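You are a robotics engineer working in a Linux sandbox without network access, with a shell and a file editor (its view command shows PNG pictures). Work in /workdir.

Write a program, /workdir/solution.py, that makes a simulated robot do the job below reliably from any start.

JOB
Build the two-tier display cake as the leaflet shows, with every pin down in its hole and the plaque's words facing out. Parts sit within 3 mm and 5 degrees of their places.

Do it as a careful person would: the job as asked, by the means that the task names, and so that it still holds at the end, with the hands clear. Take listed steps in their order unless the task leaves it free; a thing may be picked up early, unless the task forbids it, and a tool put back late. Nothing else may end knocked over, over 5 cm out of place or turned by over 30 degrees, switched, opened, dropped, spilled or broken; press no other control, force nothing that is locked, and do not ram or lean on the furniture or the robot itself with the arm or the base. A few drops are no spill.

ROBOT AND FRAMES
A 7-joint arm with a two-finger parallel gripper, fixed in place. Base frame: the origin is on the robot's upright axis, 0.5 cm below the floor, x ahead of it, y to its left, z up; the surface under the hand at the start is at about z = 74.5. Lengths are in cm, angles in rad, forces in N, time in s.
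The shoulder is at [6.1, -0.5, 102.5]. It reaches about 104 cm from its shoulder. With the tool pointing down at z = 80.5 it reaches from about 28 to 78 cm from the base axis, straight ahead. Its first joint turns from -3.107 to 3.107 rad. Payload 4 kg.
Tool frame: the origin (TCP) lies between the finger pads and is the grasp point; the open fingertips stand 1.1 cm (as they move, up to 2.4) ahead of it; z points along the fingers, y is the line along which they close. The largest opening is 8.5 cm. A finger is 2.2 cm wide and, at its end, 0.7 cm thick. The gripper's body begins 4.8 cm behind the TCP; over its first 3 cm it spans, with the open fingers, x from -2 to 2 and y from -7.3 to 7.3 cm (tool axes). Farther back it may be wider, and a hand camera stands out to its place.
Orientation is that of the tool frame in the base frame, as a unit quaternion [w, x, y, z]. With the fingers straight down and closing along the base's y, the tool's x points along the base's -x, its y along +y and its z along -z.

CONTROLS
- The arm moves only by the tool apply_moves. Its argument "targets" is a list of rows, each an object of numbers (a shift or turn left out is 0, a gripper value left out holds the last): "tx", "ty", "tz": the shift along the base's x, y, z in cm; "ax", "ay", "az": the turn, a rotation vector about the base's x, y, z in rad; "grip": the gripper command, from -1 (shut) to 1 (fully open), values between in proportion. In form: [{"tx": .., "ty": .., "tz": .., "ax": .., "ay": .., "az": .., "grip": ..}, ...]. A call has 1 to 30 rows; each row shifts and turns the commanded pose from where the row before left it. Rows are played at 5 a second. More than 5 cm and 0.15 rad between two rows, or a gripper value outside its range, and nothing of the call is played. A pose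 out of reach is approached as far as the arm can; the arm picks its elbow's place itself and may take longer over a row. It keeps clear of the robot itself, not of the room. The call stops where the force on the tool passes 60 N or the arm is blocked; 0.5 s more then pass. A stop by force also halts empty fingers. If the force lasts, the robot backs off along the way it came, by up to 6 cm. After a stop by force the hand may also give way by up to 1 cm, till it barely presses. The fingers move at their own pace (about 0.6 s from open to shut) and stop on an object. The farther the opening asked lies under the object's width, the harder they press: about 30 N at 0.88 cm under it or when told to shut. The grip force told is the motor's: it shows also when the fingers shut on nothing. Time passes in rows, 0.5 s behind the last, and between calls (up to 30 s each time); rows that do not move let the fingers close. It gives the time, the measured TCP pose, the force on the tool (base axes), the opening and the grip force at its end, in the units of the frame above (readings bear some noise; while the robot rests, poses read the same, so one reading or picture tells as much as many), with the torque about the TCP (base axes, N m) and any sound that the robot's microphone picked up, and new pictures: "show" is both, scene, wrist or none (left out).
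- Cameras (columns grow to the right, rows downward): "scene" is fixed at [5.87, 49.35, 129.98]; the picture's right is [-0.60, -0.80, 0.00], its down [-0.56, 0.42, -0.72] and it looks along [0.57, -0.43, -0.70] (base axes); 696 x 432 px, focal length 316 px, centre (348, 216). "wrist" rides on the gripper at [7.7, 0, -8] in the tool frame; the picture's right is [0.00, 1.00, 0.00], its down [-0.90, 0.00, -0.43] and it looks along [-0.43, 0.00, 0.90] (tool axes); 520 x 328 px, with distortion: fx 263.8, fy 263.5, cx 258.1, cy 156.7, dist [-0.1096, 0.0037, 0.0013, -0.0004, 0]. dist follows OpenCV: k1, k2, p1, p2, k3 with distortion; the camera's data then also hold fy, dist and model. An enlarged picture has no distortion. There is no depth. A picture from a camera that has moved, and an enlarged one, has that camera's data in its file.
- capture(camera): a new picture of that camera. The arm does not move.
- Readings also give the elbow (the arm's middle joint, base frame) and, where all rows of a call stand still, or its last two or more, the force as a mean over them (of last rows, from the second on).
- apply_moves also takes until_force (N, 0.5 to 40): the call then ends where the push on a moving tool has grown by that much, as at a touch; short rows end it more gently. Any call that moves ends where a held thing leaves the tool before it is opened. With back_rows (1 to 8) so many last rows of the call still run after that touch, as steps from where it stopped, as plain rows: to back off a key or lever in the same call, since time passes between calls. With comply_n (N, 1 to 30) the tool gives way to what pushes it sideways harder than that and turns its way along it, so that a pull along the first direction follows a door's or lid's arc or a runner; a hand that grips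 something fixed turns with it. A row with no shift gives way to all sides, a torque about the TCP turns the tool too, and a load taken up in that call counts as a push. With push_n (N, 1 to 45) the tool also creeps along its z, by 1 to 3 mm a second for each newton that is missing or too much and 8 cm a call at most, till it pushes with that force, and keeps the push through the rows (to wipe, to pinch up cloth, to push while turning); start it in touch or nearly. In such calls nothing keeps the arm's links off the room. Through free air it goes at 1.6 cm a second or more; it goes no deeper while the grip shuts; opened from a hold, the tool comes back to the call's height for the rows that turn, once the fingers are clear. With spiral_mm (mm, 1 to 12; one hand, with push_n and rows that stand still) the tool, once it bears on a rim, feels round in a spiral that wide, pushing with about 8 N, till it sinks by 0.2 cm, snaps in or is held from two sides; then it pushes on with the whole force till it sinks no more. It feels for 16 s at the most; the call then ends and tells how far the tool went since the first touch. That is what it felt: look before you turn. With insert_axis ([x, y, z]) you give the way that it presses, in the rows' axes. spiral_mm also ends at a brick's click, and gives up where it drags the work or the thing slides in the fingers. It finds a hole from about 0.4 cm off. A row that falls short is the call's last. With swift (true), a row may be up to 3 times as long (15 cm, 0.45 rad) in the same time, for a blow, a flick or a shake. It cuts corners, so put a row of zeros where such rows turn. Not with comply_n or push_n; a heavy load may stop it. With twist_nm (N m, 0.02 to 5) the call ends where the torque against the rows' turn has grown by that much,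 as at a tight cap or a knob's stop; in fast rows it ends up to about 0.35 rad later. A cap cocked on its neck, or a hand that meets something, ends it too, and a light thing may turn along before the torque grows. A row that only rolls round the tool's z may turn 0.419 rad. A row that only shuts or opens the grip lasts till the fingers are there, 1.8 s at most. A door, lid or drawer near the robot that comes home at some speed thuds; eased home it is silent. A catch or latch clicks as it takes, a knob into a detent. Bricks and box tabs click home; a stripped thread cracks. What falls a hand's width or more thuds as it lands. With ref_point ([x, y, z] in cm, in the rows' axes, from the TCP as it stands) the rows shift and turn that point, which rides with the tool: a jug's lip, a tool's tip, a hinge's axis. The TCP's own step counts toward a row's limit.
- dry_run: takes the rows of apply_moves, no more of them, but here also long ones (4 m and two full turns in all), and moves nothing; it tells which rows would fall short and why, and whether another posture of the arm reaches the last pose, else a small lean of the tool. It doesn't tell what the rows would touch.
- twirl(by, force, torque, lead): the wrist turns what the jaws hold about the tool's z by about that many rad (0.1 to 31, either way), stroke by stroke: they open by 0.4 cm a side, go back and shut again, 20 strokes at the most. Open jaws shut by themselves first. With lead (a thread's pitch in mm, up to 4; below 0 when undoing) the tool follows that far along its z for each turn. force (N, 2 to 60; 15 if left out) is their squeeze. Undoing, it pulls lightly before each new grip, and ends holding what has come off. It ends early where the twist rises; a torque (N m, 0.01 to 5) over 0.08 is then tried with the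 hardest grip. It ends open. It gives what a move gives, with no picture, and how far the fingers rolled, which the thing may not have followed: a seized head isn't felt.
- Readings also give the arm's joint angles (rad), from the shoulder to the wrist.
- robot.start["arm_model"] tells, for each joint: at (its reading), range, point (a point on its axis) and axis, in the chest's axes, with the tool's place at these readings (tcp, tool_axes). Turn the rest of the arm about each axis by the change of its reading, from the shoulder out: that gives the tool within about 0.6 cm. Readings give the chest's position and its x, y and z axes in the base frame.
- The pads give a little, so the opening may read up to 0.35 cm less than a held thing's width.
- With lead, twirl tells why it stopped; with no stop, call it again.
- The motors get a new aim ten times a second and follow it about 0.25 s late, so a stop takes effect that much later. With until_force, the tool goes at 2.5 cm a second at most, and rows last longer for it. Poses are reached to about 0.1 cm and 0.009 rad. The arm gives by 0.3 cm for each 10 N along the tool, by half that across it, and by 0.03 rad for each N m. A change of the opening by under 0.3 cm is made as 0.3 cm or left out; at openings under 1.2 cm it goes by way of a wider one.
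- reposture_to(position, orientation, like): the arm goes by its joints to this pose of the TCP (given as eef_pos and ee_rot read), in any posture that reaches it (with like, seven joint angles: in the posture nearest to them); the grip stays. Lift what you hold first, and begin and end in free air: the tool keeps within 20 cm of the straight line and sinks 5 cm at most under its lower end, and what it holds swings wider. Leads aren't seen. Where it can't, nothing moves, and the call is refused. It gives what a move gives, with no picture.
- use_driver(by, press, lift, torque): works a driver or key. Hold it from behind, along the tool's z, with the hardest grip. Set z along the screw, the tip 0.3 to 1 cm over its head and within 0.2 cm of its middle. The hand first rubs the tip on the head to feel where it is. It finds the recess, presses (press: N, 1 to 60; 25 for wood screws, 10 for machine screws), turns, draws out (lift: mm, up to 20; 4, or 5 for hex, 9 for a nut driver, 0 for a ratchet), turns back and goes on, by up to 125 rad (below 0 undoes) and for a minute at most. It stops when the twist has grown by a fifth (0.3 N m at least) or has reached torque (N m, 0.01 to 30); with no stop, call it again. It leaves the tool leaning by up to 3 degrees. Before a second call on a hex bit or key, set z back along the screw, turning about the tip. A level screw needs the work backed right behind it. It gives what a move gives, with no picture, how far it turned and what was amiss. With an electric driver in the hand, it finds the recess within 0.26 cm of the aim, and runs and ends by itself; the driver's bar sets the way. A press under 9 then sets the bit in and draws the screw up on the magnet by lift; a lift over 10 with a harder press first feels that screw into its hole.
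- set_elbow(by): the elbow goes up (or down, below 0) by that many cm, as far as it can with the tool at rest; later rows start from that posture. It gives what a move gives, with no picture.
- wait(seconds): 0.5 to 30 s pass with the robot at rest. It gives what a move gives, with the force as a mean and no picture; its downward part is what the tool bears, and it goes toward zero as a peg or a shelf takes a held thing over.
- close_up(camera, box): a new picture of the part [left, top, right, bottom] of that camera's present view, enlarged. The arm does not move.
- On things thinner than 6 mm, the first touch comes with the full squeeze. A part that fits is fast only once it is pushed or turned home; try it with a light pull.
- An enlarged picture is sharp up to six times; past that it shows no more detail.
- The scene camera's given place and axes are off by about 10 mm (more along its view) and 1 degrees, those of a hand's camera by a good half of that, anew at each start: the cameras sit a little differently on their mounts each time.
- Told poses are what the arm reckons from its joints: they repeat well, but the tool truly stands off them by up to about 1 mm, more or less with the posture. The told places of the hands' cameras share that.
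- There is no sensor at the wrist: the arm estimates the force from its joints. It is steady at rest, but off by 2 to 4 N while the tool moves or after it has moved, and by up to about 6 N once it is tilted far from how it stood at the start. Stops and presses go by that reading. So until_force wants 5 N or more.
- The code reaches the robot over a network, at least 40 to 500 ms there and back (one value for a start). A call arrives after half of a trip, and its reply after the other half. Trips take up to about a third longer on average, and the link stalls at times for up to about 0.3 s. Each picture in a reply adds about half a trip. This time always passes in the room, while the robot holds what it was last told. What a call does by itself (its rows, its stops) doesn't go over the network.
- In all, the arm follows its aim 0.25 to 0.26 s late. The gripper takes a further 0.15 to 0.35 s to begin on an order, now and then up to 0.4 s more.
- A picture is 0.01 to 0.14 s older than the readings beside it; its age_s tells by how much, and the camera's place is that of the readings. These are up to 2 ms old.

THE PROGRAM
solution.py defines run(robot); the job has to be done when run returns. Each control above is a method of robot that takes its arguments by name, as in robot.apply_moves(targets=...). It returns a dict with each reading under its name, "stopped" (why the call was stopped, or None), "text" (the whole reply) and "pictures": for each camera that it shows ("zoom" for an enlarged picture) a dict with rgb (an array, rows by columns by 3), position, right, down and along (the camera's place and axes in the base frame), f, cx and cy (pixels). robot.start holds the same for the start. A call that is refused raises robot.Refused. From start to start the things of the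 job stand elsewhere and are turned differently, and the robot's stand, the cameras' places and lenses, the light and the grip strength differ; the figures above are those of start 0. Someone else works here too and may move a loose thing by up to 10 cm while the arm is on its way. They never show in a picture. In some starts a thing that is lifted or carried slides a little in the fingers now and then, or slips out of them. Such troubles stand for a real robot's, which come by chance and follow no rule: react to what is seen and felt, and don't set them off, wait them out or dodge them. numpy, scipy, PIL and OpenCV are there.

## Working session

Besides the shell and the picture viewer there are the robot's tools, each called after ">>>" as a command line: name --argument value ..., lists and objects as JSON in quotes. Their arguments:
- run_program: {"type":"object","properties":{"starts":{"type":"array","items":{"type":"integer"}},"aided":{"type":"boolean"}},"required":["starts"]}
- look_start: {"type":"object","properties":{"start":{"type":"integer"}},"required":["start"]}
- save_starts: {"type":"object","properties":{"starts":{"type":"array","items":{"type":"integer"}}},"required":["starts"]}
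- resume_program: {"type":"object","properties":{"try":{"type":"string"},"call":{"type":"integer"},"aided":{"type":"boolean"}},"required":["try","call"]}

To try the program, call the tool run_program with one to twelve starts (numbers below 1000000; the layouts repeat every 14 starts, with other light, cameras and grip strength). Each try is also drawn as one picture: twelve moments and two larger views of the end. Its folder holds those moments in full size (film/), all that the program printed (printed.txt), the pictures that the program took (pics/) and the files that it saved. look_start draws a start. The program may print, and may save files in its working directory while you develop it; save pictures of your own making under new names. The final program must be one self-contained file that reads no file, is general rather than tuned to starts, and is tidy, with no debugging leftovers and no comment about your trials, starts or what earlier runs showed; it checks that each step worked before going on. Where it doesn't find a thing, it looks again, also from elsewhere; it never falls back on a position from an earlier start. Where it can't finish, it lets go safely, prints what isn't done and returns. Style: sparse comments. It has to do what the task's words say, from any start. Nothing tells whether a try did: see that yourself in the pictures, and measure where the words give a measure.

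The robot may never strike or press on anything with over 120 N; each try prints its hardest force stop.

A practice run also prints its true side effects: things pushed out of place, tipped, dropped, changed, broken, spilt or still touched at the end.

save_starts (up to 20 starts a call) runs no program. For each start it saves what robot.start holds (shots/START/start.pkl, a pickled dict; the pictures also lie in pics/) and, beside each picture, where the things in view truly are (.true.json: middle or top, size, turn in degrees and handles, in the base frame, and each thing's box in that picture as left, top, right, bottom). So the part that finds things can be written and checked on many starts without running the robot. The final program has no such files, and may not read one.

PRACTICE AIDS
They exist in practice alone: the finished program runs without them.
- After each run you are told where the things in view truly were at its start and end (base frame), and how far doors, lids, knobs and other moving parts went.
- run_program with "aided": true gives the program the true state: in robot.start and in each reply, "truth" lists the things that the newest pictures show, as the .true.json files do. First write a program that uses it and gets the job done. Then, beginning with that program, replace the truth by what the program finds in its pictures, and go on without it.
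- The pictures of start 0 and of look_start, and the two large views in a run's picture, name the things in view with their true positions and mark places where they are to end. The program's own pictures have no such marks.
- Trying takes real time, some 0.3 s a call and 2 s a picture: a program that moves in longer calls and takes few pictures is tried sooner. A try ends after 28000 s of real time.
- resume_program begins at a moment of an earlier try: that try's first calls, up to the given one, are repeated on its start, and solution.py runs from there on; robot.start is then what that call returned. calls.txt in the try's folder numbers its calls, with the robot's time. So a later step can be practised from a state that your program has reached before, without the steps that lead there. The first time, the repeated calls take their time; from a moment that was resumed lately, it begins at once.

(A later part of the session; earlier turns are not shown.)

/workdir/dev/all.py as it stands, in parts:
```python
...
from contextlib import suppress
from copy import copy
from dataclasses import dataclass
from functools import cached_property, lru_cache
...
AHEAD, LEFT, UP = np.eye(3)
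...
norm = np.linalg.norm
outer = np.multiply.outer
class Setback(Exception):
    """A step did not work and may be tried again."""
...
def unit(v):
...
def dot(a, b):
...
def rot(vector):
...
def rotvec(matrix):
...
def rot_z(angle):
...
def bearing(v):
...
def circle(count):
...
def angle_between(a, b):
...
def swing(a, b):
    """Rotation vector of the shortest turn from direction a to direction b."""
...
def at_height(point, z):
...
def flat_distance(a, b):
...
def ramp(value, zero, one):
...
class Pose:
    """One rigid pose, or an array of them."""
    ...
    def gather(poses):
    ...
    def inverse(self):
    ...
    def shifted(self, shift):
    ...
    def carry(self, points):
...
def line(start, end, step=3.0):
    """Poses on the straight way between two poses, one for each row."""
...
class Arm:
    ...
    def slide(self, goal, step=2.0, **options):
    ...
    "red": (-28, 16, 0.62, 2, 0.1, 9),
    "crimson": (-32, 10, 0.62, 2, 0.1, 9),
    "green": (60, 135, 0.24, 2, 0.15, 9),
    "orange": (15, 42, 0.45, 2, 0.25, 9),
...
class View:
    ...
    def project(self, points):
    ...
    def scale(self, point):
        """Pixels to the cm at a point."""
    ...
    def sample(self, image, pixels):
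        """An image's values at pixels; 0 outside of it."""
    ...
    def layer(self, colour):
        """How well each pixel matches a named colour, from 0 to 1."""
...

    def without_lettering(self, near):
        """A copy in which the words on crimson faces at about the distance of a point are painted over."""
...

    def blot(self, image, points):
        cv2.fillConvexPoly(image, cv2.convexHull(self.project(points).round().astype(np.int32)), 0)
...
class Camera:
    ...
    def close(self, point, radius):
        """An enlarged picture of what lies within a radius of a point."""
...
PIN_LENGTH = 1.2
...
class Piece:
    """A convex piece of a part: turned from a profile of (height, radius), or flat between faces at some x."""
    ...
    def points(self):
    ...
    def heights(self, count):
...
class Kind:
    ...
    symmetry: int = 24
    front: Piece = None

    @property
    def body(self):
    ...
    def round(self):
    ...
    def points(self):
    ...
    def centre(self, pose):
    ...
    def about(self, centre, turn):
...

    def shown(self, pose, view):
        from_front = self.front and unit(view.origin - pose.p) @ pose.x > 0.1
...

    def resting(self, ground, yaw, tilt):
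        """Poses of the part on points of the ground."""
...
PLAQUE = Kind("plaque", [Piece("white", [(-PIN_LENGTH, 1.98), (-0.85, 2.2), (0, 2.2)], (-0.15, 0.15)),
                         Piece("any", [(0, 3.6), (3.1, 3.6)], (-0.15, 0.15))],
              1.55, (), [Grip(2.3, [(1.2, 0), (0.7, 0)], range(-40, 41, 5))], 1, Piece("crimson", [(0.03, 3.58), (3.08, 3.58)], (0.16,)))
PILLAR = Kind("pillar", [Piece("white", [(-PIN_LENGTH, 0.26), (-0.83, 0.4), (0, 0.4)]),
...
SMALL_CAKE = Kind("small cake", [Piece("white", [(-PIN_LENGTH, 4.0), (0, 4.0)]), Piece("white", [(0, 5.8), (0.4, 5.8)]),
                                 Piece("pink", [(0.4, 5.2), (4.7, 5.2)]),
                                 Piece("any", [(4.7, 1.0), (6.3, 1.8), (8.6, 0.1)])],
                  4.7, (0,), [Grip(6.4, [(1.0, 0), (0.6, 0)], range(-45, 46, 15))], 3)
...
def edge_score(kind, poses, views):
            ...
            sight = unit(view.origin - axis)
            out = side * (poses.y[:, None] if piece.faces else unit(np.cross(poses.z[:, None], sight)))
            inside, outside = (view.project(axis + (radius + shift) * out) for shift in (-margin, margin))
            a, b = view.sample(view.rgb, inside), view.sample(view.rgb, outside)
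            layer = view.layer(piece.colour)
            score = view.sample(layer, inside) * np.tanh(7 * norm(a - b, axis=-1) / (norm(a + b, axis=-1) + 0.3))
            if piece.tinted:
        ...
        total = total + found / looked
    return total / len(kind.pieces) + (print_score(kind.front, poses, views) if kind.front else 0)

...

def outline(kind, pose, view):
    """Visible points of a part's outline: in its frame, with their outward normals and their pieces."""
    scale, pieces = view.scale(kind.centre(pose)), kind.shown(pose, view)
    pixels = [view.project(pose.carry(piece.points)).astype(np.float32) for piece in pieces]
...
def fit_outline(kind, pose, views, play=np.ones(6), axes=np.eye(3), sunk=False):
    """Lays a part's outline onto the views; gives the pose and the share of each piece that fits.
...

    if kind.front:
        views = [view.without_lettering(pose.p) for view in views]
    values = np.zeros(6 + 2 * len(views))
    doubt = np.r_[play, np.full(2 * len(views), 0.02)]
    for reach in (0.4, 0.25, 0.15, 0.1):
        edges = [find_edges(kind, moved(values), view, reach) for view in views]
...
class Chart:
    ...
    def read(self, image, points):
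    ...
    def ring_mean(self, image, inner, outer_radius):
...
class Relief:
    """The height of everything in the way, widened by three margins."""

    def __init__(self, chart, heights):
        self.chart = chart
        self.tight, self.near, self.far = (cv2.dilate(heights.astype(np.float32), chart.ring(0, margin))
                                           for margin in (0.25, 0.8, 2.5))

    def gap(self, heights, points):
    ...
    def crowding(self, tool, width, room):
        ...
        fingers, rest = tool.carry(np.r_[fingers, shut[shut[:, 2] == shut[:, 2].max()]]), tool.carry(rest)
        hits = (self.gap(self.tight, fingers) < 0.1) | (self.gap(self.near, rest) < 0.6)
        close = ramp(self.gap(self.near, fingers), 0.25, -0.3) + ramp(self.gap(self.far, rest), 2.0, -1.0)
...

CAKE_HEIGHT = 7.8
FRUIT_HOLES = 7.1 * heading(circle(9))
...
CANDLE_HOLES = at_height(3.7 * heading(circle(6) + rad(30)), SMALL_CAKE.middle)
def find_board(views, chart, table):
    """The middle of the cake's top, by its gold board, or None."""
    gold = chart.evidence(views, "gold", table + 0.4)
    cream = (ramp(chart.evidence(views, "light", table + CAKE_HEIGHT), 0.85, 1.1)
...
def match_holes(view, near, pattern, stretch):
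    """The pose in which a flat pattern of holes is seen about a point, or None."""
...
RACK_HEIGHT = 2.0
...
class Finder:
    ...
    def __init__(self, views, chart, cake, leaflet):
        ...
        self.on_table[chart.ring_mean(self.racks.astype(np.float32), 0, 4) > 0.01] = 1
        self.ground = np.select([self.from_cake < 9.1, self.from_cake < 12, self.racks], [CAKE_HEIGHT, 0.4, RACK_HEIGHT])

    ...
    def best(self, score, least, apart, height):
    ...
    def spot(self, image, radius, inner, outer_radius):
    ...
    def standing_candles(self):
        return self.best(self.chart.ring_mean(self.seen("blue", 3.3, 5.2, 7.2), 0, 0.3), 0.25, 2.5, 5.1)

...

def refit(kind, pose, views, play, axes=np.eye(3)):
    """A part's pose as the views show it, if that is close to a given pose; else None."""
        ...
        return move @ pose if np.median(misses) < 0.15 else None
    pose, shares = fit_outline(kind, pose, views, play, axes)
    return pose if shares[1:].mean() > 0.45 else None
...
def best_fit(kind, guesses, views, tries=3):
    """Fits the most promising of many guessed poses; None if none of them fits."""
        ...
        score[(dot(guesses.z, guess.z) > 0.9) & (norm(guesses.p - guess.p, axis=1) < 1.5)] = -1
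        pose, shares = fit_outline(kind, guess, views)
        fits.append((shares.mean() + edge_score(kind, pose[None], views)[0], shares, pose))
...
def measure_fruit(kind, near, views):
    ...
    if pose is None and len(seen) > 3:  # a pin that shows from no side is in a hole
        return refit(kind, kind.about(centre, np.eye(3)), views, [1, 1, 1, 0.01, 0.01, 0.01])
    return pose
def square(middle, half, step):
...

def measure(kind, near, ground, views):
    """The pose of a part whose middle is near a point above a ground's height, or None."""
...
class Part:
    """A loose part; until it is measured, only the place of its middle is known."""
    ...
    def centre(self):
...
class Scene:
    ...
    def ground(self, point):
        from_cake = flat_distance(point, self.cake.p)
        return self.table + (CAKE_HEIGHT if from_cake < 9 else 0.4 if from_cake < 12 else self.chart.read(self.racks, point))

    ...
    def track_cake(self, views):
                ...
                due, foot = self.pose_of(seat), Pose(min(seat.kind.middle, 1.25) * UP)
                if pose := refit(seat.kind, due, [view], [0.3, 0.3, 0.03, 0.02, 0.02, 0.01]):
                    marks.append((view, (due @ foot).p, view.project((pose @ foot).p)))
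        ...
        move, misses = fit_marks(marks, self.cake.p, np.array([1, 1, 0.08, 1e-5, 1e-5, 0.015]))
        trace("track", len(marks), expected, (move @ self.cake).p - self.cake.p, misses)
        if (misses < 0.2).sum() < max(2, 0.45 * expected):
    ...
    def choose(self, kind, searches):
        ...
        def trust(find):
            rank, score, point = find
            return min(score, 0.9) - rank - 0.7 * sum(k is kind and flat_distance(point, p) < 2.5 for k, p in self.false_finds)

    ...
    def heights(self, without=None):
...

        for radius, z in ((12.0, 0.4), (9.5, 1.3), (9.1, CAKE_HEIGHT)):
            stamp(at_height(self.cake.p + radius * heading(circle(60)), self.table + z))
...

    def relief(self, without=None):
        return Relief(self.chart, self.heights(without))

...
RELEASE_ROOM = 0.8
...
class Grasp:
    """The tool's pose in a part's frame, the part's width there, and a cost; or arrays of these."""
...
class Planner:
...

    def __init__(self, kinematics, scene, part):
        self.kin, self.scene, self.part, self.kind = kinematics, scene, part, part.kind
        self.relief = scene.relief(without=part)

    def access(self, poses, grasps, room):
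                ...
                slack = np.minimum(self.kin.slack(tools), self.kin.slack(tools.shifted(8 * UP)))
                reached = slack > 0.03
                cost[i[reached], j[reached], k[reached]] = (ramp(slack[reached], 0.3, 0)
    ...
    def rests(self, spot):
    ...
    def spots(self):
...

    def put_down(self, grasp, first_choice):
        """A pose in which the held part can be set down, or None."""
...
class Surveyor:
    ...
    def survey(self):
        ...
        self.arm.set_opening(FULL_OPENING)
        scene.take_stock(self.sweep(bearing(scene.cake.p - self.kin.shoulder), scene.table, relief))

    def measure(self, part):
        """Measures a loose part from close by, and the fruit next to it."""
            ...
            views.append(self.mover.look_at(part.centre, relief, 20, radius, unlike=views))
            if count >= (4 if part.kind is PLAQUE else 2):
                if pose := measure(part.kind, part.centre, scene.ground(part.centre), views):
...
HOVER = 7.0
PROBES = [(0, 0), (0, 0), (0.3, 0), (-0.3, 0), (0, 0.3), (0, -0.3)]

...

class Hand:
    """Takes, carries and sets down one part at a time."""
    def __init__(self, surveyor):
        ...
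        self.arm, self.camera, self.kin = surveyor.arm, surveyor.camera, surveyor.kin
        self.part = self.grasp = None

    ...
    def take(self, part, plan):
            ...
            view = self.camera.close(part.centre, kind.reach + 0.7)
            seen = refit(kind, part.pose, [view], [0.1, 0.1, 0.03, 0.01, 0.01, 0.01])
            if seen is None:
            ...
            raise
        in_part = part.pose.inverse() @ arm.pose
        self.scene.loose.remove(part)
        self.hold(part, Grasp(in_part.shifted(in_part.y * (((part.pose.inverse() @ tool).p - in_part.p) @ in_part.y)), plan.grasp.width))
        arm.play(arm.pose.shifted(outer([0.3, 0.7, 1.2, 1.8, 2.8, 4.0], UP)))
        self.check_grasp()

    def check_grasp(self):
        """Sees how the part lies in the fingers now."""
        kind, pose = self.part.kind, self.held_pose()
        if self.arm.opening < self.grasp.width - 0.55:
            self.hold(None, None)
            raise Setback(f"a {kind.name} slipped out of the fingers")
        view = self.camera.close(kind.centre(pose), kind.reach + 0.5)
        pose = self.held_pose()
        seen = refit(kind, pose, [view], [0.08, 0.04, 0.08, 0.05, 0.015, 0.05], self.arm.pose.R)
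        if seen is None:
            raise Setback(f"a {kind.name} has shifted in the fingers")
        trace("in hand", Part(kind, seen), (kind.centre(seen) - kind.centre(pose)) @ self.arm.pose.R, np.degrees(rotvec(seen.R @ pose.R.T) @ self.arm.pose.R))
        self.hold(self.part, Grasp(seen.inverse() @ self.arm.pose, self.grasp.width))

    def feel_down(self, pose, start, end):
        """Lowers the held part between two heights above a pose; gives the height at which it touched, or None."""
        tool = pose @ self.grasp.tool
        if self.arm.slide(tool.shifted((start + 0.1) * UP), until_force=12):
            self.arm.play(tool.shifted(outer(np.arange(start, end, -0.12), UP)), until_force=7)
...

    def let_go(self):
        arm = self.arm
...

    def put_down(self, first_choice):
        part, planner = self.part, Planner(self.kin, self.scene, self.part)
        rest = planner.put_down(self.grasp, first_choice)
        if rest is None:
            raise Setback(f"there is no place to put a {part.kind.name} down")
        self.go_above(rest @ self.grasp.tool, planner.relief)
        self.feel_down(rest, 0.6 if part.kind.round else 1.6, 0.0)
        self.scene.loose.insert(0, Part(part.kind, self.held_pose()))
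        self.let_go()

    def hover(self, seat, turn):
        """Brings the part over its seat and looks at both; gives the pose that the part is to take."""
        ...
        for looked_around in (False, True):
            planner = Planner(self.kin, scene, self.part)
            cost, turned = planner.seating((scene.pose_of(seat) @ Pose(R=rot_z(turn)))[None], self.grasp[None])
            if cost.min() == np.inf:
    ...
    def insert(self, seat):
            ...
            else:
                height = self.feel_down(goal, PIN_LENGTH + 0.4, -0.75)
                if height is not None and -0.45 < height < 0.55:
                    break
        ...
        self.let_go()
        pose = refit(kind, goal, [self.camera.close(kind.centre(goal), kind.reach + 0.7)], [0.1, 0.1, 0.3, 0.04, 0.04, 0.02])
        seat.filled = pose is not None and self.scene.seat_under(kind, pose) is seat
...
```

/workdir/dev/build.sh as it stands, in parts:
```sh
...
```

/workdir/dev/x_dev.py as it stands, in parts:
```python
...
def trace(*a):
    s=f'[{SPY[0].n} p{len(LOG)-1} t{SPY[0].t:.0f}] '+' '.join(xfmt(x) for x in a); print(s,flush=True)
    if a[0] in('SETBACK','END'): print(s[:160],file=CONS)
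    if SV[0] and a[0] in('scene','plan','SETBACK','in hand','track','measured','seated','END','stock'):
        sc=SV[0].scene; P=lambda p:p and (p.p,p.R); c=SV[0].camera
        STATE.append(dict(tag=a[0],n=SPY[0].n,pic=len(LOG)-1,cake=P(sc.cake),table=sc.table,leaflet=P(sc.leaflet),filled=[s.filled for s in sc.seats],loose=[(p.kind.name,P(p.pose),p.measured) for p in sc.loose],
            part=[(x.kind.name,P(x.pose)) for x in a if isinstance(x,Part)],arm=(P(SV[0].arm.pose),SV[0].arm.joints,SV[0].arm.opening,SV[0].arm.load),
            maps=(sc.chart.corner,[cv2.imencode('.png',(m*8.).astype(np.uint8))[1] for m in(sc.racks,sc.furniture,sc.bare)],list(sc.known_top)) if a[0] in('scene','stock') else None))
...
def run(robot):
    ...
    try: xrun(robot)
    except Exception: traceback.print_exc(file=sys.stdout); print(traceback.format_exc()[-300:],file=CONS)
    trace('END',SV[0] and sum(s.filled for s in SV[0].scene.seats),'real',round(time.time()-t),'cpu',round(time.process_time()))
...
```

View /workdir/dev/a.png

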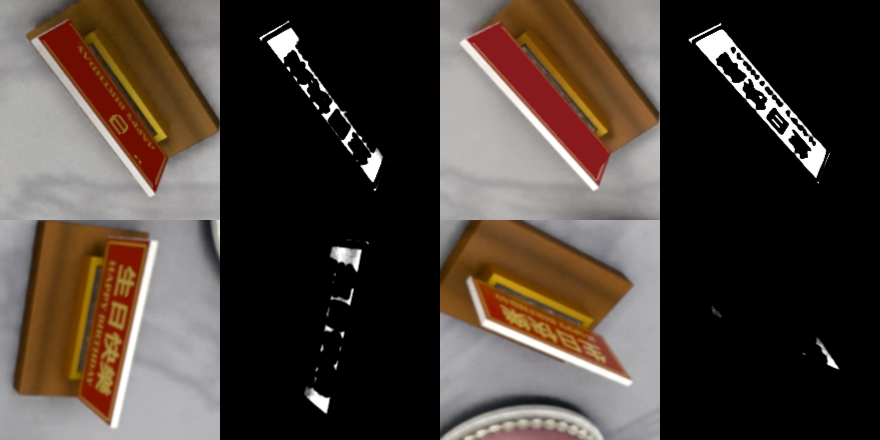

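```bash
cd /workdir/dev && python3 - <<'E'
from ed import *
sub('30_','''    "crimson": (-32, 10, 0.62, 2, 0.1, 9),
''','')
cut('30_','    def without_lettering','    def blot(','')
sub('10_','from copy import copy\n','')
sub('40_',', 1, Piece("crimson", [(0.03, 3.58), (3.08, 3.58)], (0.16,)))',', 1)')
sub('40_','''    front: Piece = None
''','')
cut('40_','    def shown(','    def resting','')
sub('40_','''    if kind.front:
        views = [view.without_lettering(pose.p) for view in views]
''','')
sub('40_','scale, pieces = view.scale(kind.centre(pose)), kind.shown(pose, view)','scale, pieces = view.scale(kind.centre(pose)), kind.pieces',0)
sub('40_','''            out = side * (poses.y[:, None] if piece.faces else unit(np.cross(poses.z[:, None], sight)))''','''            out = side * unit(np.cross(poses.z[:, None], sight))''')
sub('40_','''            a, b = view.sample(view.rgb, inside), view.sample(view.rgb, outside)
''','')
sub('40_','np.tanh(7 * norm(a - b, axis=-1) / (norm(a + b, axis=-1) + 0.3))','view.contrast(inside, outside)')
sub('30_','''    def blot(''','''    def contrast(self, pixels, others):
        a, b = self.sample(self.rgb, pixels), self.sample(self.rgb, others)
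        return np.tanh(7 * norm(a - b, axis=-1) / (norm(a + b, axis=-1) + 0.3))

    def blot(''')
cut('40_',' + (print_score','def outline(','''


def plaque_score(poses, views, margin):
    """For many poses of the plaque: how clearly its faces' borders show, with colour on the front alone."""
    border = np.array([(a, b) for a in (-1, 1) for b in (-0.9, -0.45, 0, 0.45, 0.9)])
    border = np.r_[border, border[:, ::-1]]
    x, y, z = PLAQUE.body.points.max(0)
    faces = [(AHEAD, [x, 0, z / 2], UP, z / 2), (-AHEAD, [-x, 0, z / 2], UP, z / 2), (UP, [0, 0, z], AHEAD, x)]
    total = 0
    for view, (normal, middle, across, half) in product(views, faces):
        inside, outside = (view.project(poses.carry(middle + border * np.maximum([y + shift, half + shift], 0) @ [LEFT, across]))
                           for shift in (-margin, margin))
        plain = view.sample(view.layer("white"), inside)
        fits = 1 - plain if normal[0] > 0 else plain
        score = view.sample(view.free, outside) * (fits * view.contrast(inside, outside) + fits - 1)
        total = total + ramp(dot(unit(view.origin - poses.p), poses.R @ normal), 0, 0.3) * score.mean(1)
    return total


''')
sub('40_','for reach in (0.4, 0.25, 0.15, 0.1):','for reach in (0.12, 0.1, 0.08) if kind is PLAQUE else (0.4, 0.25, 0.15, 0.1):')
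cut('74_','def measure(',None,'''def measure_plaque(guesses, views):
    pose = guesses[plaque_score(guesses, views, 0.25).argmax()]
    for half, turn in ((0.6, 0.12), (0.15, 0.03)):
        turns = rot_z(np.linspace(-turn, turn, 9)) @ pose.R
        guesses = Pose.gather([PLAQUE.about(square(PLAQUE.centre(pose) + rise * UP, half, half / 6)[:, None], turns)
                               for rise in (0, -0.08, 0.08)])
        pose = guesses[plaque_score(guesses, views, 0.08).argmax()]
    return refit(PLAQUE, pose, views, [0.1, 0.1, 0.1, 0.003, 0.003, 0.02], sunk=True)


def measure(kind, near, ground, views):
    """The pose of a part whose middle is near a point above a ground's height, or None."""
    if kind.round:
        return measure_fruit(kind, near, views)
    if kind is SMALL_CAKE:
        top = next(filter(None, (match_holes(view, near, CANDLE_HOLES, 0.08) for view in views)), None)
        return top and refit(kind, kind.about(top.p, top.R), views, [1, 1, 0.3, 0.02, 0.02, 1])
    if near[2] - ground < 1.25:
        guesses = Pose.gather([kind.resting(square(at_height(near, ground), 2.4, 0.3)[:, None], circle(48), tilt)
                               for tilt in kind.rests[-1:] or (-90, 90)])
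    elif kind is PLAQUE:
        guesses = Pose.gather([kind.about(square(near, 2.0, 0.25)[:, None], rot_z(circle(60)))])
    else:
        guesses = kind.about(square(near, 1.3, 0.1), np.eye(3))
    return measure_plaque(guesses, views) if kind is PLAQUE else best_fit(kind, guesses, views)


''')
sub('74_','def refit(kind, pose, views, play, axes=np.eye(3)):','def refit(kind, pose, views, play, axes=np.eye(3), sunk=False):')
sub('74_','fit_outline(kind, pose, views, play, axes)','fit_outline(kind, pose, views, play, axes, sunk)')
sub('74_','[1, 1, 1, 0.01, 0.01, 0.01])','[1, 1, 1, 0.01, 0.01, 0.01], sunk=True)')
sub('74_','pose, shares = fit_outline(kind, guess, views)','pose, shares = fit_outline(kind, guess, views, sunk=guess.z[2] > 0.99)')
sub('76_','[0.3, 0.3, 0.03, 0.02, 0.02, 0.01])','[0.3, 0.3, 0.03, 0.02, 0.02, 0.01], sunk=True)')
sub('90_','[0.1, 0.1, 0.03, 0.01, 0.01, 0.01])','[0.1, 0.1, 0.03, 0.005, 0.005, 0.005], sunk=part.pose.z[2] > 0.9)')
sub('90_','''        pose = refit(kind, goal, [self.camera.close(kind.centre(goal), kind.reach + 0.7)], [0.1, 0.1, 0.3, 0.04, 0.04, 0.02])''','''        view = self.camera.close(kind.centre(goal), kind.reach + 0.7)
        pose = refit(kind, goal, [view], [0.05, 0.05, 0.2, 0.01, 0.01, 0.01], sunk=True)''')
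E
cd ..; cat > dev/t2.py <<'E'
from lib import *
ims=[]
for n,i0 in ((28,22),(28,44),(30,22),(33,22),(33,42)):
    r=Run(f'015_start{n}'); sc,s=scene_at(r,44,'scene'); p=[p for p in sc.loose if p.kind is PLAQUE][0]; V=[r.view(i) for i in range(i0,i0+4)]; t=time.time()
    for k in (2,3,4):
        q=measure(PLAQUE,p.centre,r.table+2,V[:k]); print(n,k,q and (q.p-UP*r.table,tilt(q),np.degrees(bearing(q.x)).round(1),fit_outline(PLAQUE,q,V[:k],np.full(6,1e-3),sunk=True)[1]))
    if i0==22: ims+=[overlay(PLAQUE,q,v,crop=200) for v in V]
out(ims,6)
E
python3 dev/t2.py
```

```text
28 2 (array([ 61.33, -14.4 ,   2.3 ]), 0.0, np.float64(-174.5), array([0.01, 0.96]))
28 3 (array([ 61.36, -14.39,   2.32]), 0.1, np.float64(-174.5), array([0.01, 0.96]))
28 4 (array([ 61.36, -14.4 ,   2.32]), 0.1, np.float64(-174.5), array([0.01, 0.97]))
28 2 (array([ 61.36, -14.4 ,   2.29]), 0.1, np.float64(-175.0), array([0.01, 0.98]))
28 3 (array([ 61.39, -14.37,   2.38]), 0.2, np.float64(-174.9), array([0.01, 0.95]))
28 4 (array([ 61.37, -14.36,   2.35]), 0.2, np.float64(-174.9), array([0.01, 0.95]))
30 2 (array([61.88, 14.21,  2.33]), 0.1, np.float64(-141.4), array([0.01, 0.95]))
30 3 (array([61.88, 14.21,  2.32]), 0.1, np.float64(-141.5), array([0.01, 0.9 ]))
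30 4 (array([61.89, 14.23,  2.32]), 0.0, np.float64(-141.4), array([0.01, 0.89]))
33 2 (array([58.32, 22.88,  2.36]), 0.1, np.float64(-154.0), array([0.02, 0.92]))
33 3 (array([58.33, 22.91,  2.41]), 0.1, np.float64(-154.0), array([0.01, 0.91]))
33 4 (array([58.32, 22.91,  2.39]), 0.1, np.float64(-154.1), array([0.01, 0.92]))
33 2 (array([58.31, 22.9 ,  2.38]), 0.1, np.float64(-154.0), array([0.02, 0.78]))
33 3 (array([58.31, 22.94,  2.41]), 0.1, np.float64(-154.1), array([0.01, 0.84]))
33 4 (array([58.31, 22.92,  2.39]), 0.1, np.float64(-154.1), array([0.01, 0.87]))
```

```bash
cd /workdir/dev && python3 - <<'E'
from ed import *
sub('50_','''    """The height of everything in the way, widened by three margins."""

    def __init__(self, chart, heights):
        self.chart = chart
''','''    """The height of everything in the way, widened by three margins; spare scales the two small ones."""

    def __init__(self, chart, heights, spare=1.0):
        self.chart, self.spare = chart, spare
''')
sub('50_','(0.25, 0.8, 2.5)','(0.25 * spare, 0.8 * spare, 2.5)')
sub('50_','(self.gap(self.tight, fingers) < 0.1) | (self.gap(self.near, rest) < 0.6)','(self.gap(self.tight, fingers) < 0.3 * self.spare - 0.2) | (self.gap(self.near, rest) < 0.6 * self.spare)')
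sub('76_','''    def relief(self, without=None):
        return Relief(self.chart, self.heights(without))''','''    def relief(self, without=None, spare=1.0):
        return Relief(self.chart, self.heights(without), spare)''')
sub('76_','((12.0, 0.4), (9.5, 1.3), (9.1, CAKE_HEIGHT))','((12.0, BOARD_HEIGHT), (9.5, 1.5), (9.0, CAKE_HEIGHT))')
sub('76_','0.4 if from_cake < 12','BOARD_HEIGHT if from_cake < 12')
sub('72_','[CAKE_HEIGHT, 0.4, RACK_HEIGHT]','[CAKE_HEIGHT, BOARD_HEIGHT, RACK_HEIGHT]')
sub('70_','CAKE_HEIGHT = 7.8','BOARD_HEIGHT, CAKE_HEIGHT = 0.8, 7.8')
sub('70_','table + 0.4)','table + BOARD_HEIGHT)')
sub('80_','''    def __init__(self, kinematics, scene, part):
        self.kin, self.scene, self.part, self.kind = kinematics, scene, part, part.kind
        self.relief = scene.relief(without=part)''','''    def __init__(self, kinematics, scene, part, spare=1.0):
        self.kin, self.scene, self.part, self.kind = kinematics, scene, part, part.kind
        self.relief = scene.relief(part, spare)''')
sub('80_','reached = slack > 0.03','reached = slack > 0.13 * self.relief.spare - 0.1')
cut('80_','    def put_down(',None,'''    def places_to_put_down(self, grasp, first_choice):
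        for rests in [first_choice[None]] + [self.rests(spot) for spot in self.spots()]:
            cost, turned = self.access(rests.shifted(0.15 * UP), grasp[None], RELEASE_ROOM)
            if cost.min() < np.inf:
                yield turned[np.argmin(cost[:, 0] + angle_between(rests.z, UP)), 0]


''')
sub('72_','''self.best(self.chart.ring_mean(self.seen("blue", 3.3, 5.2, 7.2), 0, 0.3), 0.25, 2.5, 5.1)''','''self.best(self.spot(self.seen("blue", 3.3, 5.2, 7.2), 0.3, 1, 2), 0.2, 2.5, 5.1)''')
sub('76_','''            return min(score, 0.9) - rank - 0.7 * sum(k is kind and flat_distance(point, p) < 2.5 for k, p in self.false_finds)''','''            misses = sum(other is kind and flat_distance(point, place) < 2.5 for other, place in self.false_finds)
            return score - 0.7 * (rank + misses) - 0.5 * ramp(flat_distance(point, self.cake.p), 48, 68)''')
sub('76_','(move @ self.cake).p - self.cake.p, misses)','(move @ self.cake).p - self.cake.p, np.sort(misses)[-4:])')
sub('85_','(4 if part.kind is PLAQUE','(3 if part.kind is PLAQUE')
sub('85_','''scene.table, relief))
''','''scene.table, relief))
        trace("stock", self)
''')
cut('90_','        in_part = part.pose.inverse()','    def feel_down','''        self.scene.loose.remove(part)
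        self.hold(part, Grasp(centred(kind, arm.pose.inverse() @ part.pose, plan.grasp).inverse(), plan.grasp.width))
        self.as_taken = self.grasp
        arm.play(arm.pose.shifted(outer([0.3, 0.7, 1.2, 1.8, 2.8, 4.0], UP)))
        self.check_grasp()

    def check_grasp(self):
        """Sees how the part lies in the fingers now."""
        arm, kind = self.arm, self.part.kind
        if arm.opening < self.grasp.width - 0.55:
            self.hold(None, None)
            raise Setback(f"a {kind.name} slipped out of the fingers")
        views = [self.camera.close(kind.centre(self.held_pose()), kind.reach + 0.5)]
        pose, roll = arm.pose @ self.as_taken.tool.inverse(), 0.04 if kind.round else 0.007
        play = [0.07, 0.04, 0.07, roll, 0.012, roll]
        seen = refit(kind, pose, views, play, arm.pose.R)
        trace("in hand", Part(kind, seen or pose), seen and (kind.centre(seen) - kind.centre(pose)) @ arm.pose.R, seen and np.degrees(rotvec(seen.R @ pose.R.T) @ arm.pose.R))
        self.hold(self.part, Grasp((seen or pose).inverse() @ arm.pose, self.grasp.width))

    def planner(self):
        return Planner(self.kin, self.scene, self.part, spare=0.4)

''')
sub('90_','''class Hand:''','''def centred(kind, in_tool, grasp):
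    """A part's pose in the tool frame once the pads have pushed it into line."""
    due = grasp.tool.inverse()
    turn = np.eye(3) if kind.round else rot(swing(in_tool.z, in_tool.z * [1, 0, 1]))
    return kind.about(np.where(LEFT > 0, kind.centre(due), kind.centre(in_tool)), turn @ in_tool.R)


class Hand:''')
sub('90_','self.part = self.grasp = None','self.part = self.grasp = self.as_taken = None')
cut('90_','    def put_down(','    def hover(','''    def put_down(self, first_choice):
        kind, planner = self.part.kind, self.planner()
        for rest in planner.places_to_put_down(self.grasp, first_choice):
            self.go_above(rest @ self.grasp.tool, planner.relief)
            if self.lands(rest, 0.6 if rest.z[2] < 0.9 else PIN_LENGTH + 0.4):
                self.scene.loose.insert(0, Part(kind, rest))
                return self.let_go()
            self.check_grasp()
        raise Setback(f"there is no place to put a {kind.name} down")

''')
sub('90_','''    def let_go(self):''','''    def lands(self, pose, start):
        """Lowers the held part to a pose; lifts it again unless it is borne there."""
        height = self.feel_down(pose, start, -0.75)
        if height is not None and -0.4 < height < 0.7:
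            return True
        self.arm.slide(self.arm.pose.shifted(4 * UP), 0.7)
        return False

    def let_go(self):''')
sub('90_','''            planner = Planner(self.kin, scene, self.part)
''','''            planner = self.planner()
''')
cut('90_','''            else:
                height = self.feel_down(goal''','''        self.let_go()
        view''','''            elif self.lands(goal, PIN_LENGTH + 0.4):
                break
        else:
            raise Setback(f"a {kind.name} does not go into its seat")
''')
sub('90_','(0.3, 0), (-0.3, 0), (0, 0.3), (0, -0.3)','(0.25, 0), (-0.25, 0), (0, 0.25), (0, -0.25)')
s=open('x_dev.py').read()
s=s.replace("    if a[0] in('SETBACK','END'): print(s[:160],file=CONS)\n","    if a[0] in('SETBACK','END'): print(s[:160],file=CONS)\n    if a[0]=='SETBACK':\n        SB.append(sum(s.filled for s in SV[0].scene.seats))\n        if SB.count(SB[-1])>=MAXSB: raise Abort\n")
s=s.replace("LOG=[];","MAXSB=3; SB=[]\nclass Abort(BaseException): pass\nLOG=[];").replace("    except Exception: traceback","    except Abort: pass\n    except Exception: traceback")
open('x_dev.py','w').write(s)
E
cd ..; dev/build.sh dev/x_dev.py
```

```text
1921 solution.py
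```

>>> run_program --starts '[28,30,33]' --aided true

```text
start 28: the program ran to its end; ended at 1014 s after 498 calls; force stops 0; side effects: none; picture: runs/016_start28/film.png
truly, at the start (base frame, cm): large display cake middle [52.3, 22.5, 77.6], turned -81.0 degrees; wax strawberry middle [48.2, 36.3, 75.0], turned 117.0 degrees; green melon ball middle [33.0, 44.6, 75.3], turned -68.0 degrees; orange melon ball middle [33.9, 56.9, 74.9], turned -174.0 degrees; wax strawberry middle [54.6, 56.0, 75.0], turned 171.0 degrees; green melon ball middle [67.1, 45.4, 75.3], turned -117.0 degrees; orange melon ball middle [60.1, 46.1, 74.7], turned 134.0 degrees; wax strawberry middle [36.9, 24.9, 75.1], turned 91.0 degrees; green melon ball middle [48.4, 39.4, 75.5], turned -111.0 degrees; orange melon ball middle [26.6, 41.1, 74.7], turned 93.0 degrees; cake pillar middle [54.4, -26.7, 76.8], turned -32.0 degrees; cake pillar middle [55.3, -7.2, 76.8], turned -52.0 degrees; cake pillar middle [37.6, 16.7, 76.8], turned -59.0 degrees; small display cake middle [66.4, 1.1, 78.6], turned -143.0 degrees; birthday candle middle [41.1, -17.7, 78.2], turned 98.0 degrees; birthday candle middle [43.2, 1.2, 78.2], turned 98.0 degrees
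truly, at the end (base frame, cm): large display cake middle [52.3, 22.5, 77.6], turned -81.0 degrees; wax strawberry middle [48.9, 35.3, 75.0], turned 119.0 degrees; green melon ball middle [33.0, 44.6, 75.3], turned -68.0 degrees; orange melon ball middle [33.9, 56.9, 74.9], turned -174.0 degrees; wax strawberry middle [54.2, 47.6, 75.0], turned 48.0 degrees; green melon ball middle [67.1, 45.4, 75.3], turned -117.0 degrees; orange melon ball middle [60.1, 46.1, 74.7], turned 134.0 degrees; wax strawberry middle [47.7, 39.8, 75.1], turned -147.0 degrees; green melon ball middle [40.7, 35.6, 75.2], turned -23.0 degrees; orange melon ball middle [26.6, 41.1, 74.7], turned 93.0 degrees; cake pillar middle [54.4, -26.7, 76.8], turned -32.0 degrees; small display cake middle [66.4, 1.1, 78.6], turned -143.0 degrees; wax fruit stand middle [42.4, 48.3, 74.8], turned -80.0 degrees; leaflet middle [80.1, 41.0, 87.0], turned -81.0 degrees
[397 p109 t804] SETBACK a strawberry is not where it was seen
 Builder(surveyor).build()
    ~~~~~~~~~~~~~~~~~~~~~~~^^
  File "solution.py", line 1848, in build
    self.fill(kind)
    ~~~~~~~~~^^^^^^
  File "solution.py", line 1844, in fill
    raise Setback(setback or f"a {kind.name} could not be seated")
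<run_path>.Setback: a strawberry could not be seated

[498 p145 t1014] END 1 real 558 cpu 48

start 30: the program ran to its end; ended at 990 s after 449 calls; force stops 0; side effects: none; picture: runs/016_start30/film.png
truly, at the start (base frame, cm): large display cake middle [42.7, 46.9, 77.6], turned -71.0 degrees; wax strawberry middle [14.2, 47.8, 75.0], turned 175.0 degrees; green melon ball middle [21.1, 54.6, 76.5], turned -10.0 degrees; orange melon ball middle [10.2, 68.4, 74.8], turned 8.0 degrees; wax strawberry middle [7.2, 72.0, 75.0], turned 126.0 degrees; green melon ball middle [32.1, 75.4, 74.8], turned -124.0 degrees; orange melon ball middle [18.1, 75.9, 75.5], turned 123.0 degrees; wax strawberry middle [19.7, 73.3, 75.0], turned -132.0 degrees; green melon ball middle [26.9, 50.2, 74.8], turned 10.0 degrees; orange melon ball middle [37.1, 28.1, 74.8], turned -139.0 degrees; cake pillar middle [39.1, 7.4, 76.9], turned 86.0 degrees; cake pillar middle [72.6, 17.0, 76.9], turned 50.0 degrees; cake pillar middle [33.2, 17.6, 76.9], turned 24.0 degrees; small display cake middle [59.0, 28.1, 78.7], turned -71.0 degrees; birthday candle middle [48.7, 4.7, 78.2], turned 111.0 degrees; birthday candle middle [46.4, 23.5, 78.2], turned 111.0 degrees
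truly, at the end (base frame, cm): large display cake middle [42.7, 46.9, 77.6], turned -71.0 degrees; wax strawberry middle [36.0, 44.6, 82.4], turned -90.0 degrees; green melon ball middle [21.1, 54.6, 76.5], turned -10.0 degrees; orange melon ball middle [10.2, 68.4, 74.8], turned 8.0 degrees; wax strawberry middle [48.1, 42.3, 82.4], turned -85.0 degrees; green melon ball middle [32.1, 75.4, 74.8], turned -124.0 degrees; orange melon ball middle [3.8, 64.2, 75.5], turned 13.0 degrees; wax strawberry middle [19.7, 73.3, 75.0], turned -132.0 degrees; green melon ball middle [26.9, 50.2, 74.8], turned 10.0 degrees; orange melon ball middle [37.1, 28.1, 74.8], turned -139.0 degrees; cake pillar middle [39.1, 7.4, 76.9], turned 86.0 degrees; cake pillar middle [72.6, 17.0, 76.9], turned 50.0 degrees; cake pillar middle [33.2, 17.6, 76.9], turned 24.0 degrees; small display cake middle [59.0, 28.1, 78.7], turned -71.0 degrees; birthday candle middle [46.1, 3.5, 78.2], turned 102.0 degrees; birthday candle middle [46.3, 22.4, 78.2], turned 103.0 degrees
[239 p72 t523] SETBACK the arm stopped on its way (stopped in row 3: the held thing left the tool; the commanded pose is now the measured one)
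[370 p113 t817] SETBACK a strawberry cannot be gripped where it lies
[409 p131 t903] SETBACK a strawberry cannot be gripped where it lies
[449 p149 t989] SETBACK a strawberry cannot be gripped where it lies
[449 p149 t989] END 3 real 538 cpu 55

start 33: the program ran to its end; ended at 1155 s after 557 calls; force stops 0; side effects: none; picture: runs/016_start33/film.png
truly, at the start (base frame, cm): large display cake middle [40.8, 43.6, 77.0], turned -55.0 degrees; wax strawberry middle [34.7, 60.7, 74.5], turned -145.0 degrees; green melon ball middle [12.6, 50.8, 74.9], turned -95.0 degrees; orange melon ball middle [4.5, 54.9, 74.9], turned -138.0 degrees; wax strawberry middle [27.6, 73.4, 74.4], turned -150.0 degrees; green melon ball middle [-4.5, 70.1, 74.2], turned 142.0 degrees; orange melon ball middle [10.4, 78.3, 74.2], turned 66.0 degrees; wax strawberry middle [41.2, 63.9, 74.5], turned -176.0 degrees; green melon ball middle [28.6, 38.1, 74.9], turned -10.0 degrees; orange melon ball middle [16.3, 35.4, 74.2], turned 158.0 degrees; cake pillar middle [37.9, 11.2, 76.3], turned 27.0 degrees; cake pillar middle [64.4, -1.3, 76.3], turned -16.0 degrees; cake pillar middle [30.4, 24.2, 76.3], turned -16.0 degrees; small display cake middle [65.1, 34.1, 78.1], turned 49.0 degrees; birthday candle middle [51.5, 4.5, 77.6], turned 125.0 degrees; birthday candle middle [44.7, 22.2, 77.6], turned 125.0 degrees
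truly, at the end (base frame, cm): large display cake middle [40.9, 43.5, 77.0], turned -55.0 degrees; wax strawberry middle [35.1, 39.5, 81.8], turned -149.0 degrees; green melon ball middle [12.6, 50.8, 74.9], turned -95.0 degrees; orange melon ball middle [4.5, 54.9, 74.9], turned -138.0 degrees; wax strawberry middle [27.6, 73.4, 74.4], turned -150.0 degrees; green melon ball middle [-4.5, 70.1, 74.2], turned 142.0 degrees; orange melon ball middle [10.4, 78.3, 74.2], turned 66.0 degrees; wax strawberry middle [0.7, 62.6, 74.4], turned -54.0 degrees; green melon ball middle [28.6, 38.1, 74.9], turned -10.0 degrees; orange melon ball middle [16.3, 35.4, 74.2], turned 158.0 degrees; cake pillar middle [37.9, 11.2, 76.3], turned 27.0 degrees; cake pillar middle [64.4, -1.3, 76.3], turned -16.0 degrees; cake pillar middle [30.4, 24.2, 76.3], turned -16.0 degrees; small display cake middle [65.1, 34.1, 78.1], turned 49.0 degrees; birthday candle middle [51.5, 4.5, 77.6], turned 125.0 degrees; birthday candle middle [44.7, 22.2, 77.6], turned 125.0 degrees
[256 p83 t536] SETBACK a strawberry does not go into its seat
 Builder(surveyor).build()
    ~~~~~~~~~~~~~~~~~~~~~~~^^
  File "solution.py", line 1848, in build
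    self.fill(kind)
    ~~~~~~~~~^^^^^^
  File "solution.py", line 1844, in fill
    raise Setback(setback or f"a {kind.name} could not be seated")
<run_path>.Setback: a strawberry could not be seated

[557 p160 t1155] END 2 real 664 cpu 45
```

```bash
cd /workdir; echo 28; grep -E "plan|SETB" runs/016_start28/out.txt | head -12| cut -c1-150; echo 30; sed -n '7,200p' runs/016_start30/out.txt | grep -vE "set_elbow|stock" | head -62 | cut -c1-170
```

```text
28
[48 p24 t100] plan cost 0.60 lean 0 gamma -0 skew 0 gc 0.00 room 1.3 seat [10.8  0.  -5.6]
[68 p31 t140] plan cost 12.00 lean 7 gamma -97 skew -14 gc 0.57 room 1.3 HOP [32.53 32.46 75.44] tilt 110.0
[85 p35 t174] plan cost 10.75 lean 14 gamma -97 skew 0 gc 0.33 room 1.3 HOP [32.94 32.05 75.44] tilt 110.0
[102 p39 t209] plan cost 10.75 lean 13 gamma -97 skew 0 gc 0.33 room 1.3 HOP [32.53 32.46 75.44] tilt 110.0
[119 p43 t244] plan cost 10.75 lean 14 gamma -97 skew 0 gc 0.33 room 1.3 HOP [32.94 32.05 75.44] tilt 110.0
[136 p47 t278] plan cost 10.84 lean 12 gamma -97 skew 0 gc 0.33 room 1.3 HOP [32.53 32.46 75.44] tilt 110.0
[153 p51 t311] plan cost 10.75 lean 14 gamma -97 skew 0 gc 0.33 room 1.3 HOP [32.94 32.05 75.44] tilt 110.0
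[170 p55 t346] plan cost 10.75 lean 14 gamma -97 skew 0 gc 0.33 room 1.3 HOP [32.53 32.46 75.44] tilt 110.0
[187 p59 t378] plan cost 10.75 lean 13 gamma -97 skew 0 gc 0.33 room 1.3 HOP [32.94 32.05 75.44] tilt 110.0
[204 p63 t412] plan cost 10.85 lean 14 gamma -97 skew 0 gc 0.33 room 1.3 HOP [32.53 32.46 75.44] tilt 110.0
[221 p67 t446] plan cost 10.75 lean 13 gamma -97 skew 0 gc 0.33 room 1.3 HOP [32.94 32.05 75.44] tilt 110.0
[238 p71 t480] plan cost 10.75 lean 12 gamma -97 skew 0 gc 0.33 room 1.3 HOP [32.53 32.46 75.44] tilt 110.0
30
[51 p24 t117] measured plaque [61.87 14.2  77.65] tilt 0.2 3
[51 p24 t117] plan cost 0.41 lean 5 gamma -5 skew 0 gc 0.00 room 1.3 seat [10.8  0.  -5.6]
[55 p25 t126] last look [-0.03  0.01 -0.  ]
[57 p25 t131] gripped 7.2 7.2 [ 0.07 -0.1   0.01]
[59 p26 t133] in hand plaque [61.77 14.22 81.69] tilt 0.3 [ 0.    0.   -0.01] [ 0.04  0.02 -0.04]
[61 p27 t139] in hand plaque [32.58 43.25 90.1 ] tilt 0.1 [ 0.    0.01 -0.  ] [-0.02 -0.13 -0.05]
[62 p28 t139] track 7 7 [-0.02  0.01  0.04] [0.01 0.01 0.01 0.01]
[64 p28 t151] felt [-0.05  0.09  0.1 ] True F[1.1 0.9 1.9]
[67 p29 t155] seated True plaque [32.54 43.28 77.55] tilt 0.0 [-0.05  0.06  0.04]
[71 p31 t161] measured strawberry [14.27 47.56 75.04] tilt 110.3 <true [-0.04  0.1  -0.09] tilt 110> 2
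[71 p31 t161] plan cost 5.29 lean 3 gamma 113 skew 0 gc 0.09 room 1.3 HOP [12.13 58.1  75.5 ] tilt 110.0
[75 p32 t168] last look [ 0.05  0.01 -0.01]
[77 p32 t174] gripped 2.48 2.7 [-0.02 -0.   -0.02]
[79 p33 t176] in hand strawberry [14.35 47.62 79.09] tilt 110.2 <true [-0.02 -0.06 -0.15] tilt 110> [-0.    0.02 -0.06] [-0.03 -0.12  0.21]
[82 p33 t186] felt [-0.01  0.05 -0.12] True F[0.3 0.1 3.2]
[88 p35 t195] measured strawberry [10.91 58.19 75.01] tilt 110.8 <true [ 0.05  0.01 -0.06] tilt 110> 2
[88 p35 t195] plan cost 5.91 lean 1 gamma -112 skew 0 gc 0.09 room 1.3 HOP [11.98 58.67 75.5 ] tilt 110.0
[92 p36 t205] last look [-0.04  0.09  0.  ]
[94 p36 t211] gripped 2.48 2.7 [-0.04 -0.01  0.04]
[96 p37 t213] in hand strawberry [10.9  58.28 79.08] tilt 111.0 <true [-0.04 -0.08 -0.04] tilt 110> [0.03 0.02 0.  ] [-0.17 -0.09  0.07]
[99 p37 t222] felt [-0.03  0.06 -0.18] True F[0.8 0.4 2.9]
[106 p39 t237] measured strawberry [11.13 57.68 75.  ] tilt 110.9 <true [ 0.04  0.06 -0.06] tilt 110> 2
[106 p39 t237] plan cost 5.57 lean 1 gamma -112 skew 0 gc 0.09 room 1.3 HOP [ 5.73 63.67 75.5 ] tilt 110.0
[111 p40 t251] last look [-0.06  0.02 -0.01]
[113 p40 t257] gripped 2.48 2.7 [ 0.02 -0.02  0.01]
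[115 p41 t259] in hand strawberry [11.13 57.74 78.97] tilt 111.0 <true [ 0.04  0.01 -0.02] tilt 110> [ 0.04  0.02 -0.  ] [-0.02 -0.09  0.21]
[118 p41 t268] felt [-0.04  0.1  -0.22] True F[ 0.6 -0.7  1. ]
[124 p43 t278] measured strawberry [ 4.73 63.12 75.05] tilt 110.7 <true [ 0.05  0.02 -0.1 ] tilt 110> 2
[124 p43 t278] plan cost 2.04 lean 56 gamma 55 skew 0 gc 0.35 room 1.3 seat [7.1 0.  0. ]
[128 p44 t289] last look [-0.03  0.08 -0.03]
[130 p44 t294] gripped 2.48 2.7 [ 0.04  0.01 -0.01]
[132 p45 t296] in hand strawberry [ 4.69 62.98 78.98] tilt 110.7 <true [ 0.09  0.05 -0.03] tilt 110> [-0.03  0.02 -0.  ] [ 0.06 -0.03  0.03]
[134 p46 t304] in hand strawberry [36.05 44.54 90.31] tilt 0.2 <true [-0.05 -0.04 -0.16] tilt 1> [-0.04  0.02  0.01] [ 0.   -0.    0.15]
[135 p47 t304] track 11 12 [-0.03  0.05  0.01] [0.01 0.01 0.01 0.04]
[137 p47 t313] felt [-0.04  0.05 -0.32] True F[ 0.3 -0.1  3.3]
[140 p48 t317] seated True strawberry [36.01 44.56 83.22] tilt 0.0 <true [-0.01  0.04 -0.67] tilt 0> [-0.02  0.04 -0.54]
[144 p50 t327] measured strawberry [ 7.17 72.19 75.  ] tilt 88.2 <true [-0.04 -0.06  0.  ] tilt 87> 2
[144 p50 t327]   beside orange melon ball [10.11 67.91 74.99] tilt 62.6 <true [-0.06  0.03  0.06] tilt 60>
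[144 p50 t327] plan cost 5.70 lean 9 gamma -97 skew 0 gc 0.33 room 1.3 HOP [11.63 58.85 75.5 ] tilt 110.0
[148 p51 t334] last look [-0.04 -0.02 -0.02]
[150 p51 t339] gripped 2.56 2.7 [ 0.03 -0.01 -0.01]
[152 p52 t342] in hand strawberry [ 7.21 72.17 79.01] tilt 88.2 <true [-0.08 -0.03 -0.01] tilt 87> [ 0.06  0.02 -0.03] [0.02 0.15 0.02]
[155 p52 t352] felt [-0.08  0.09 -0.21] True F[-0.1  0.1  1.2]
[162 p54 t364] measured strawberry [10.32 59.36 75.  ] tilt 111.4 <true [ 0.04 -0.08 -0.06] tilt 110> 2
[162 p54 t364] plan cost 5.54 lean 1 gamma -112 skew 0 gc 0.09 room 1.3 HOP [16.13 52.1  75.5 ] tilt 110.0
[166 p55 t372] last look [0.01 0.03 0.  ]
[168 p55 t378] gripped 2.48 2.7 [-0.06 -0.    0.05]
[170 p56 t380] in hand strawberry [10.27 59.42 79.03] tilt 111.5 <true [-0.   -0.04  0.01] tilt 110> [ 0.    0.02 -0.01] [0.05 0.   0.18]
[173 p56 t389] felt [-0.04  0.03 -0.23] True F[-0.5 -1.4  3.8]
[179 p58 t397] measured strawberry [14.92 52.11 74.97] tilt 113.6 <true [ 0.04 -0.01 -0.03] tilt 110> 2
[179 p58 t397] plan cost 5.25 lean 2 gamma -112 skew 0 gc 0.09 room 1.3 HOP [11.63 58.85 75.5 ] tilt 110.0
[183 p59 t405] last look [-0.07 -0.01 -0.01]
[185 p59 t411] gripped 2.48 2.7 [-0.01  0.07  0.05]
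[187 p60 t413] in hand strawberry [14.97 52.12 78.97] tilt 113.5 <true [-0.01 -0.02 -0.03] tilt 110> [0.03 0.02 0.02] [-0.25  0.15  0.74]
[190 p60 t421] felt [ 0.03 -0.02 -0.25] True F[0.6 0.1 0. ]
[196 p62 t430] measured strawberry [10.36 58.84 75.01] tilt 111.7 <true [ 0.   -0.04 -0.07] tilt 110> 2
[196 p62 t430] plan cost 5.52 lean 0 gamma -112 skew 0 gc 0.09 room 1.3 HOP [16.13 52.1  75.5 ] tilt 110.0
[200 p63 t439] last look [-0.04  0.02  0.  ]
[202 p63 t444] gripped 2.48 2.7 [-0.05  0.03 -0.01]
[204 p64 t446] in hand strawberry [10.39 58.86 78.98] tilt 111.7 <true [-0.03 -0.06 -0.04] tilt 110> [0.02 0.02 0.02] [-0.04 -0.    0.27]
[207 p64 t456] felt [ 0.03  0.01 -0.23] True F[ 0.8 -0.5  1.3]
[213 p66 t466] measured strawberry [14.96 52.1  74.89] tilt 110.0 <true [-0.01 -0.    0.06] tilt 110> 2
```

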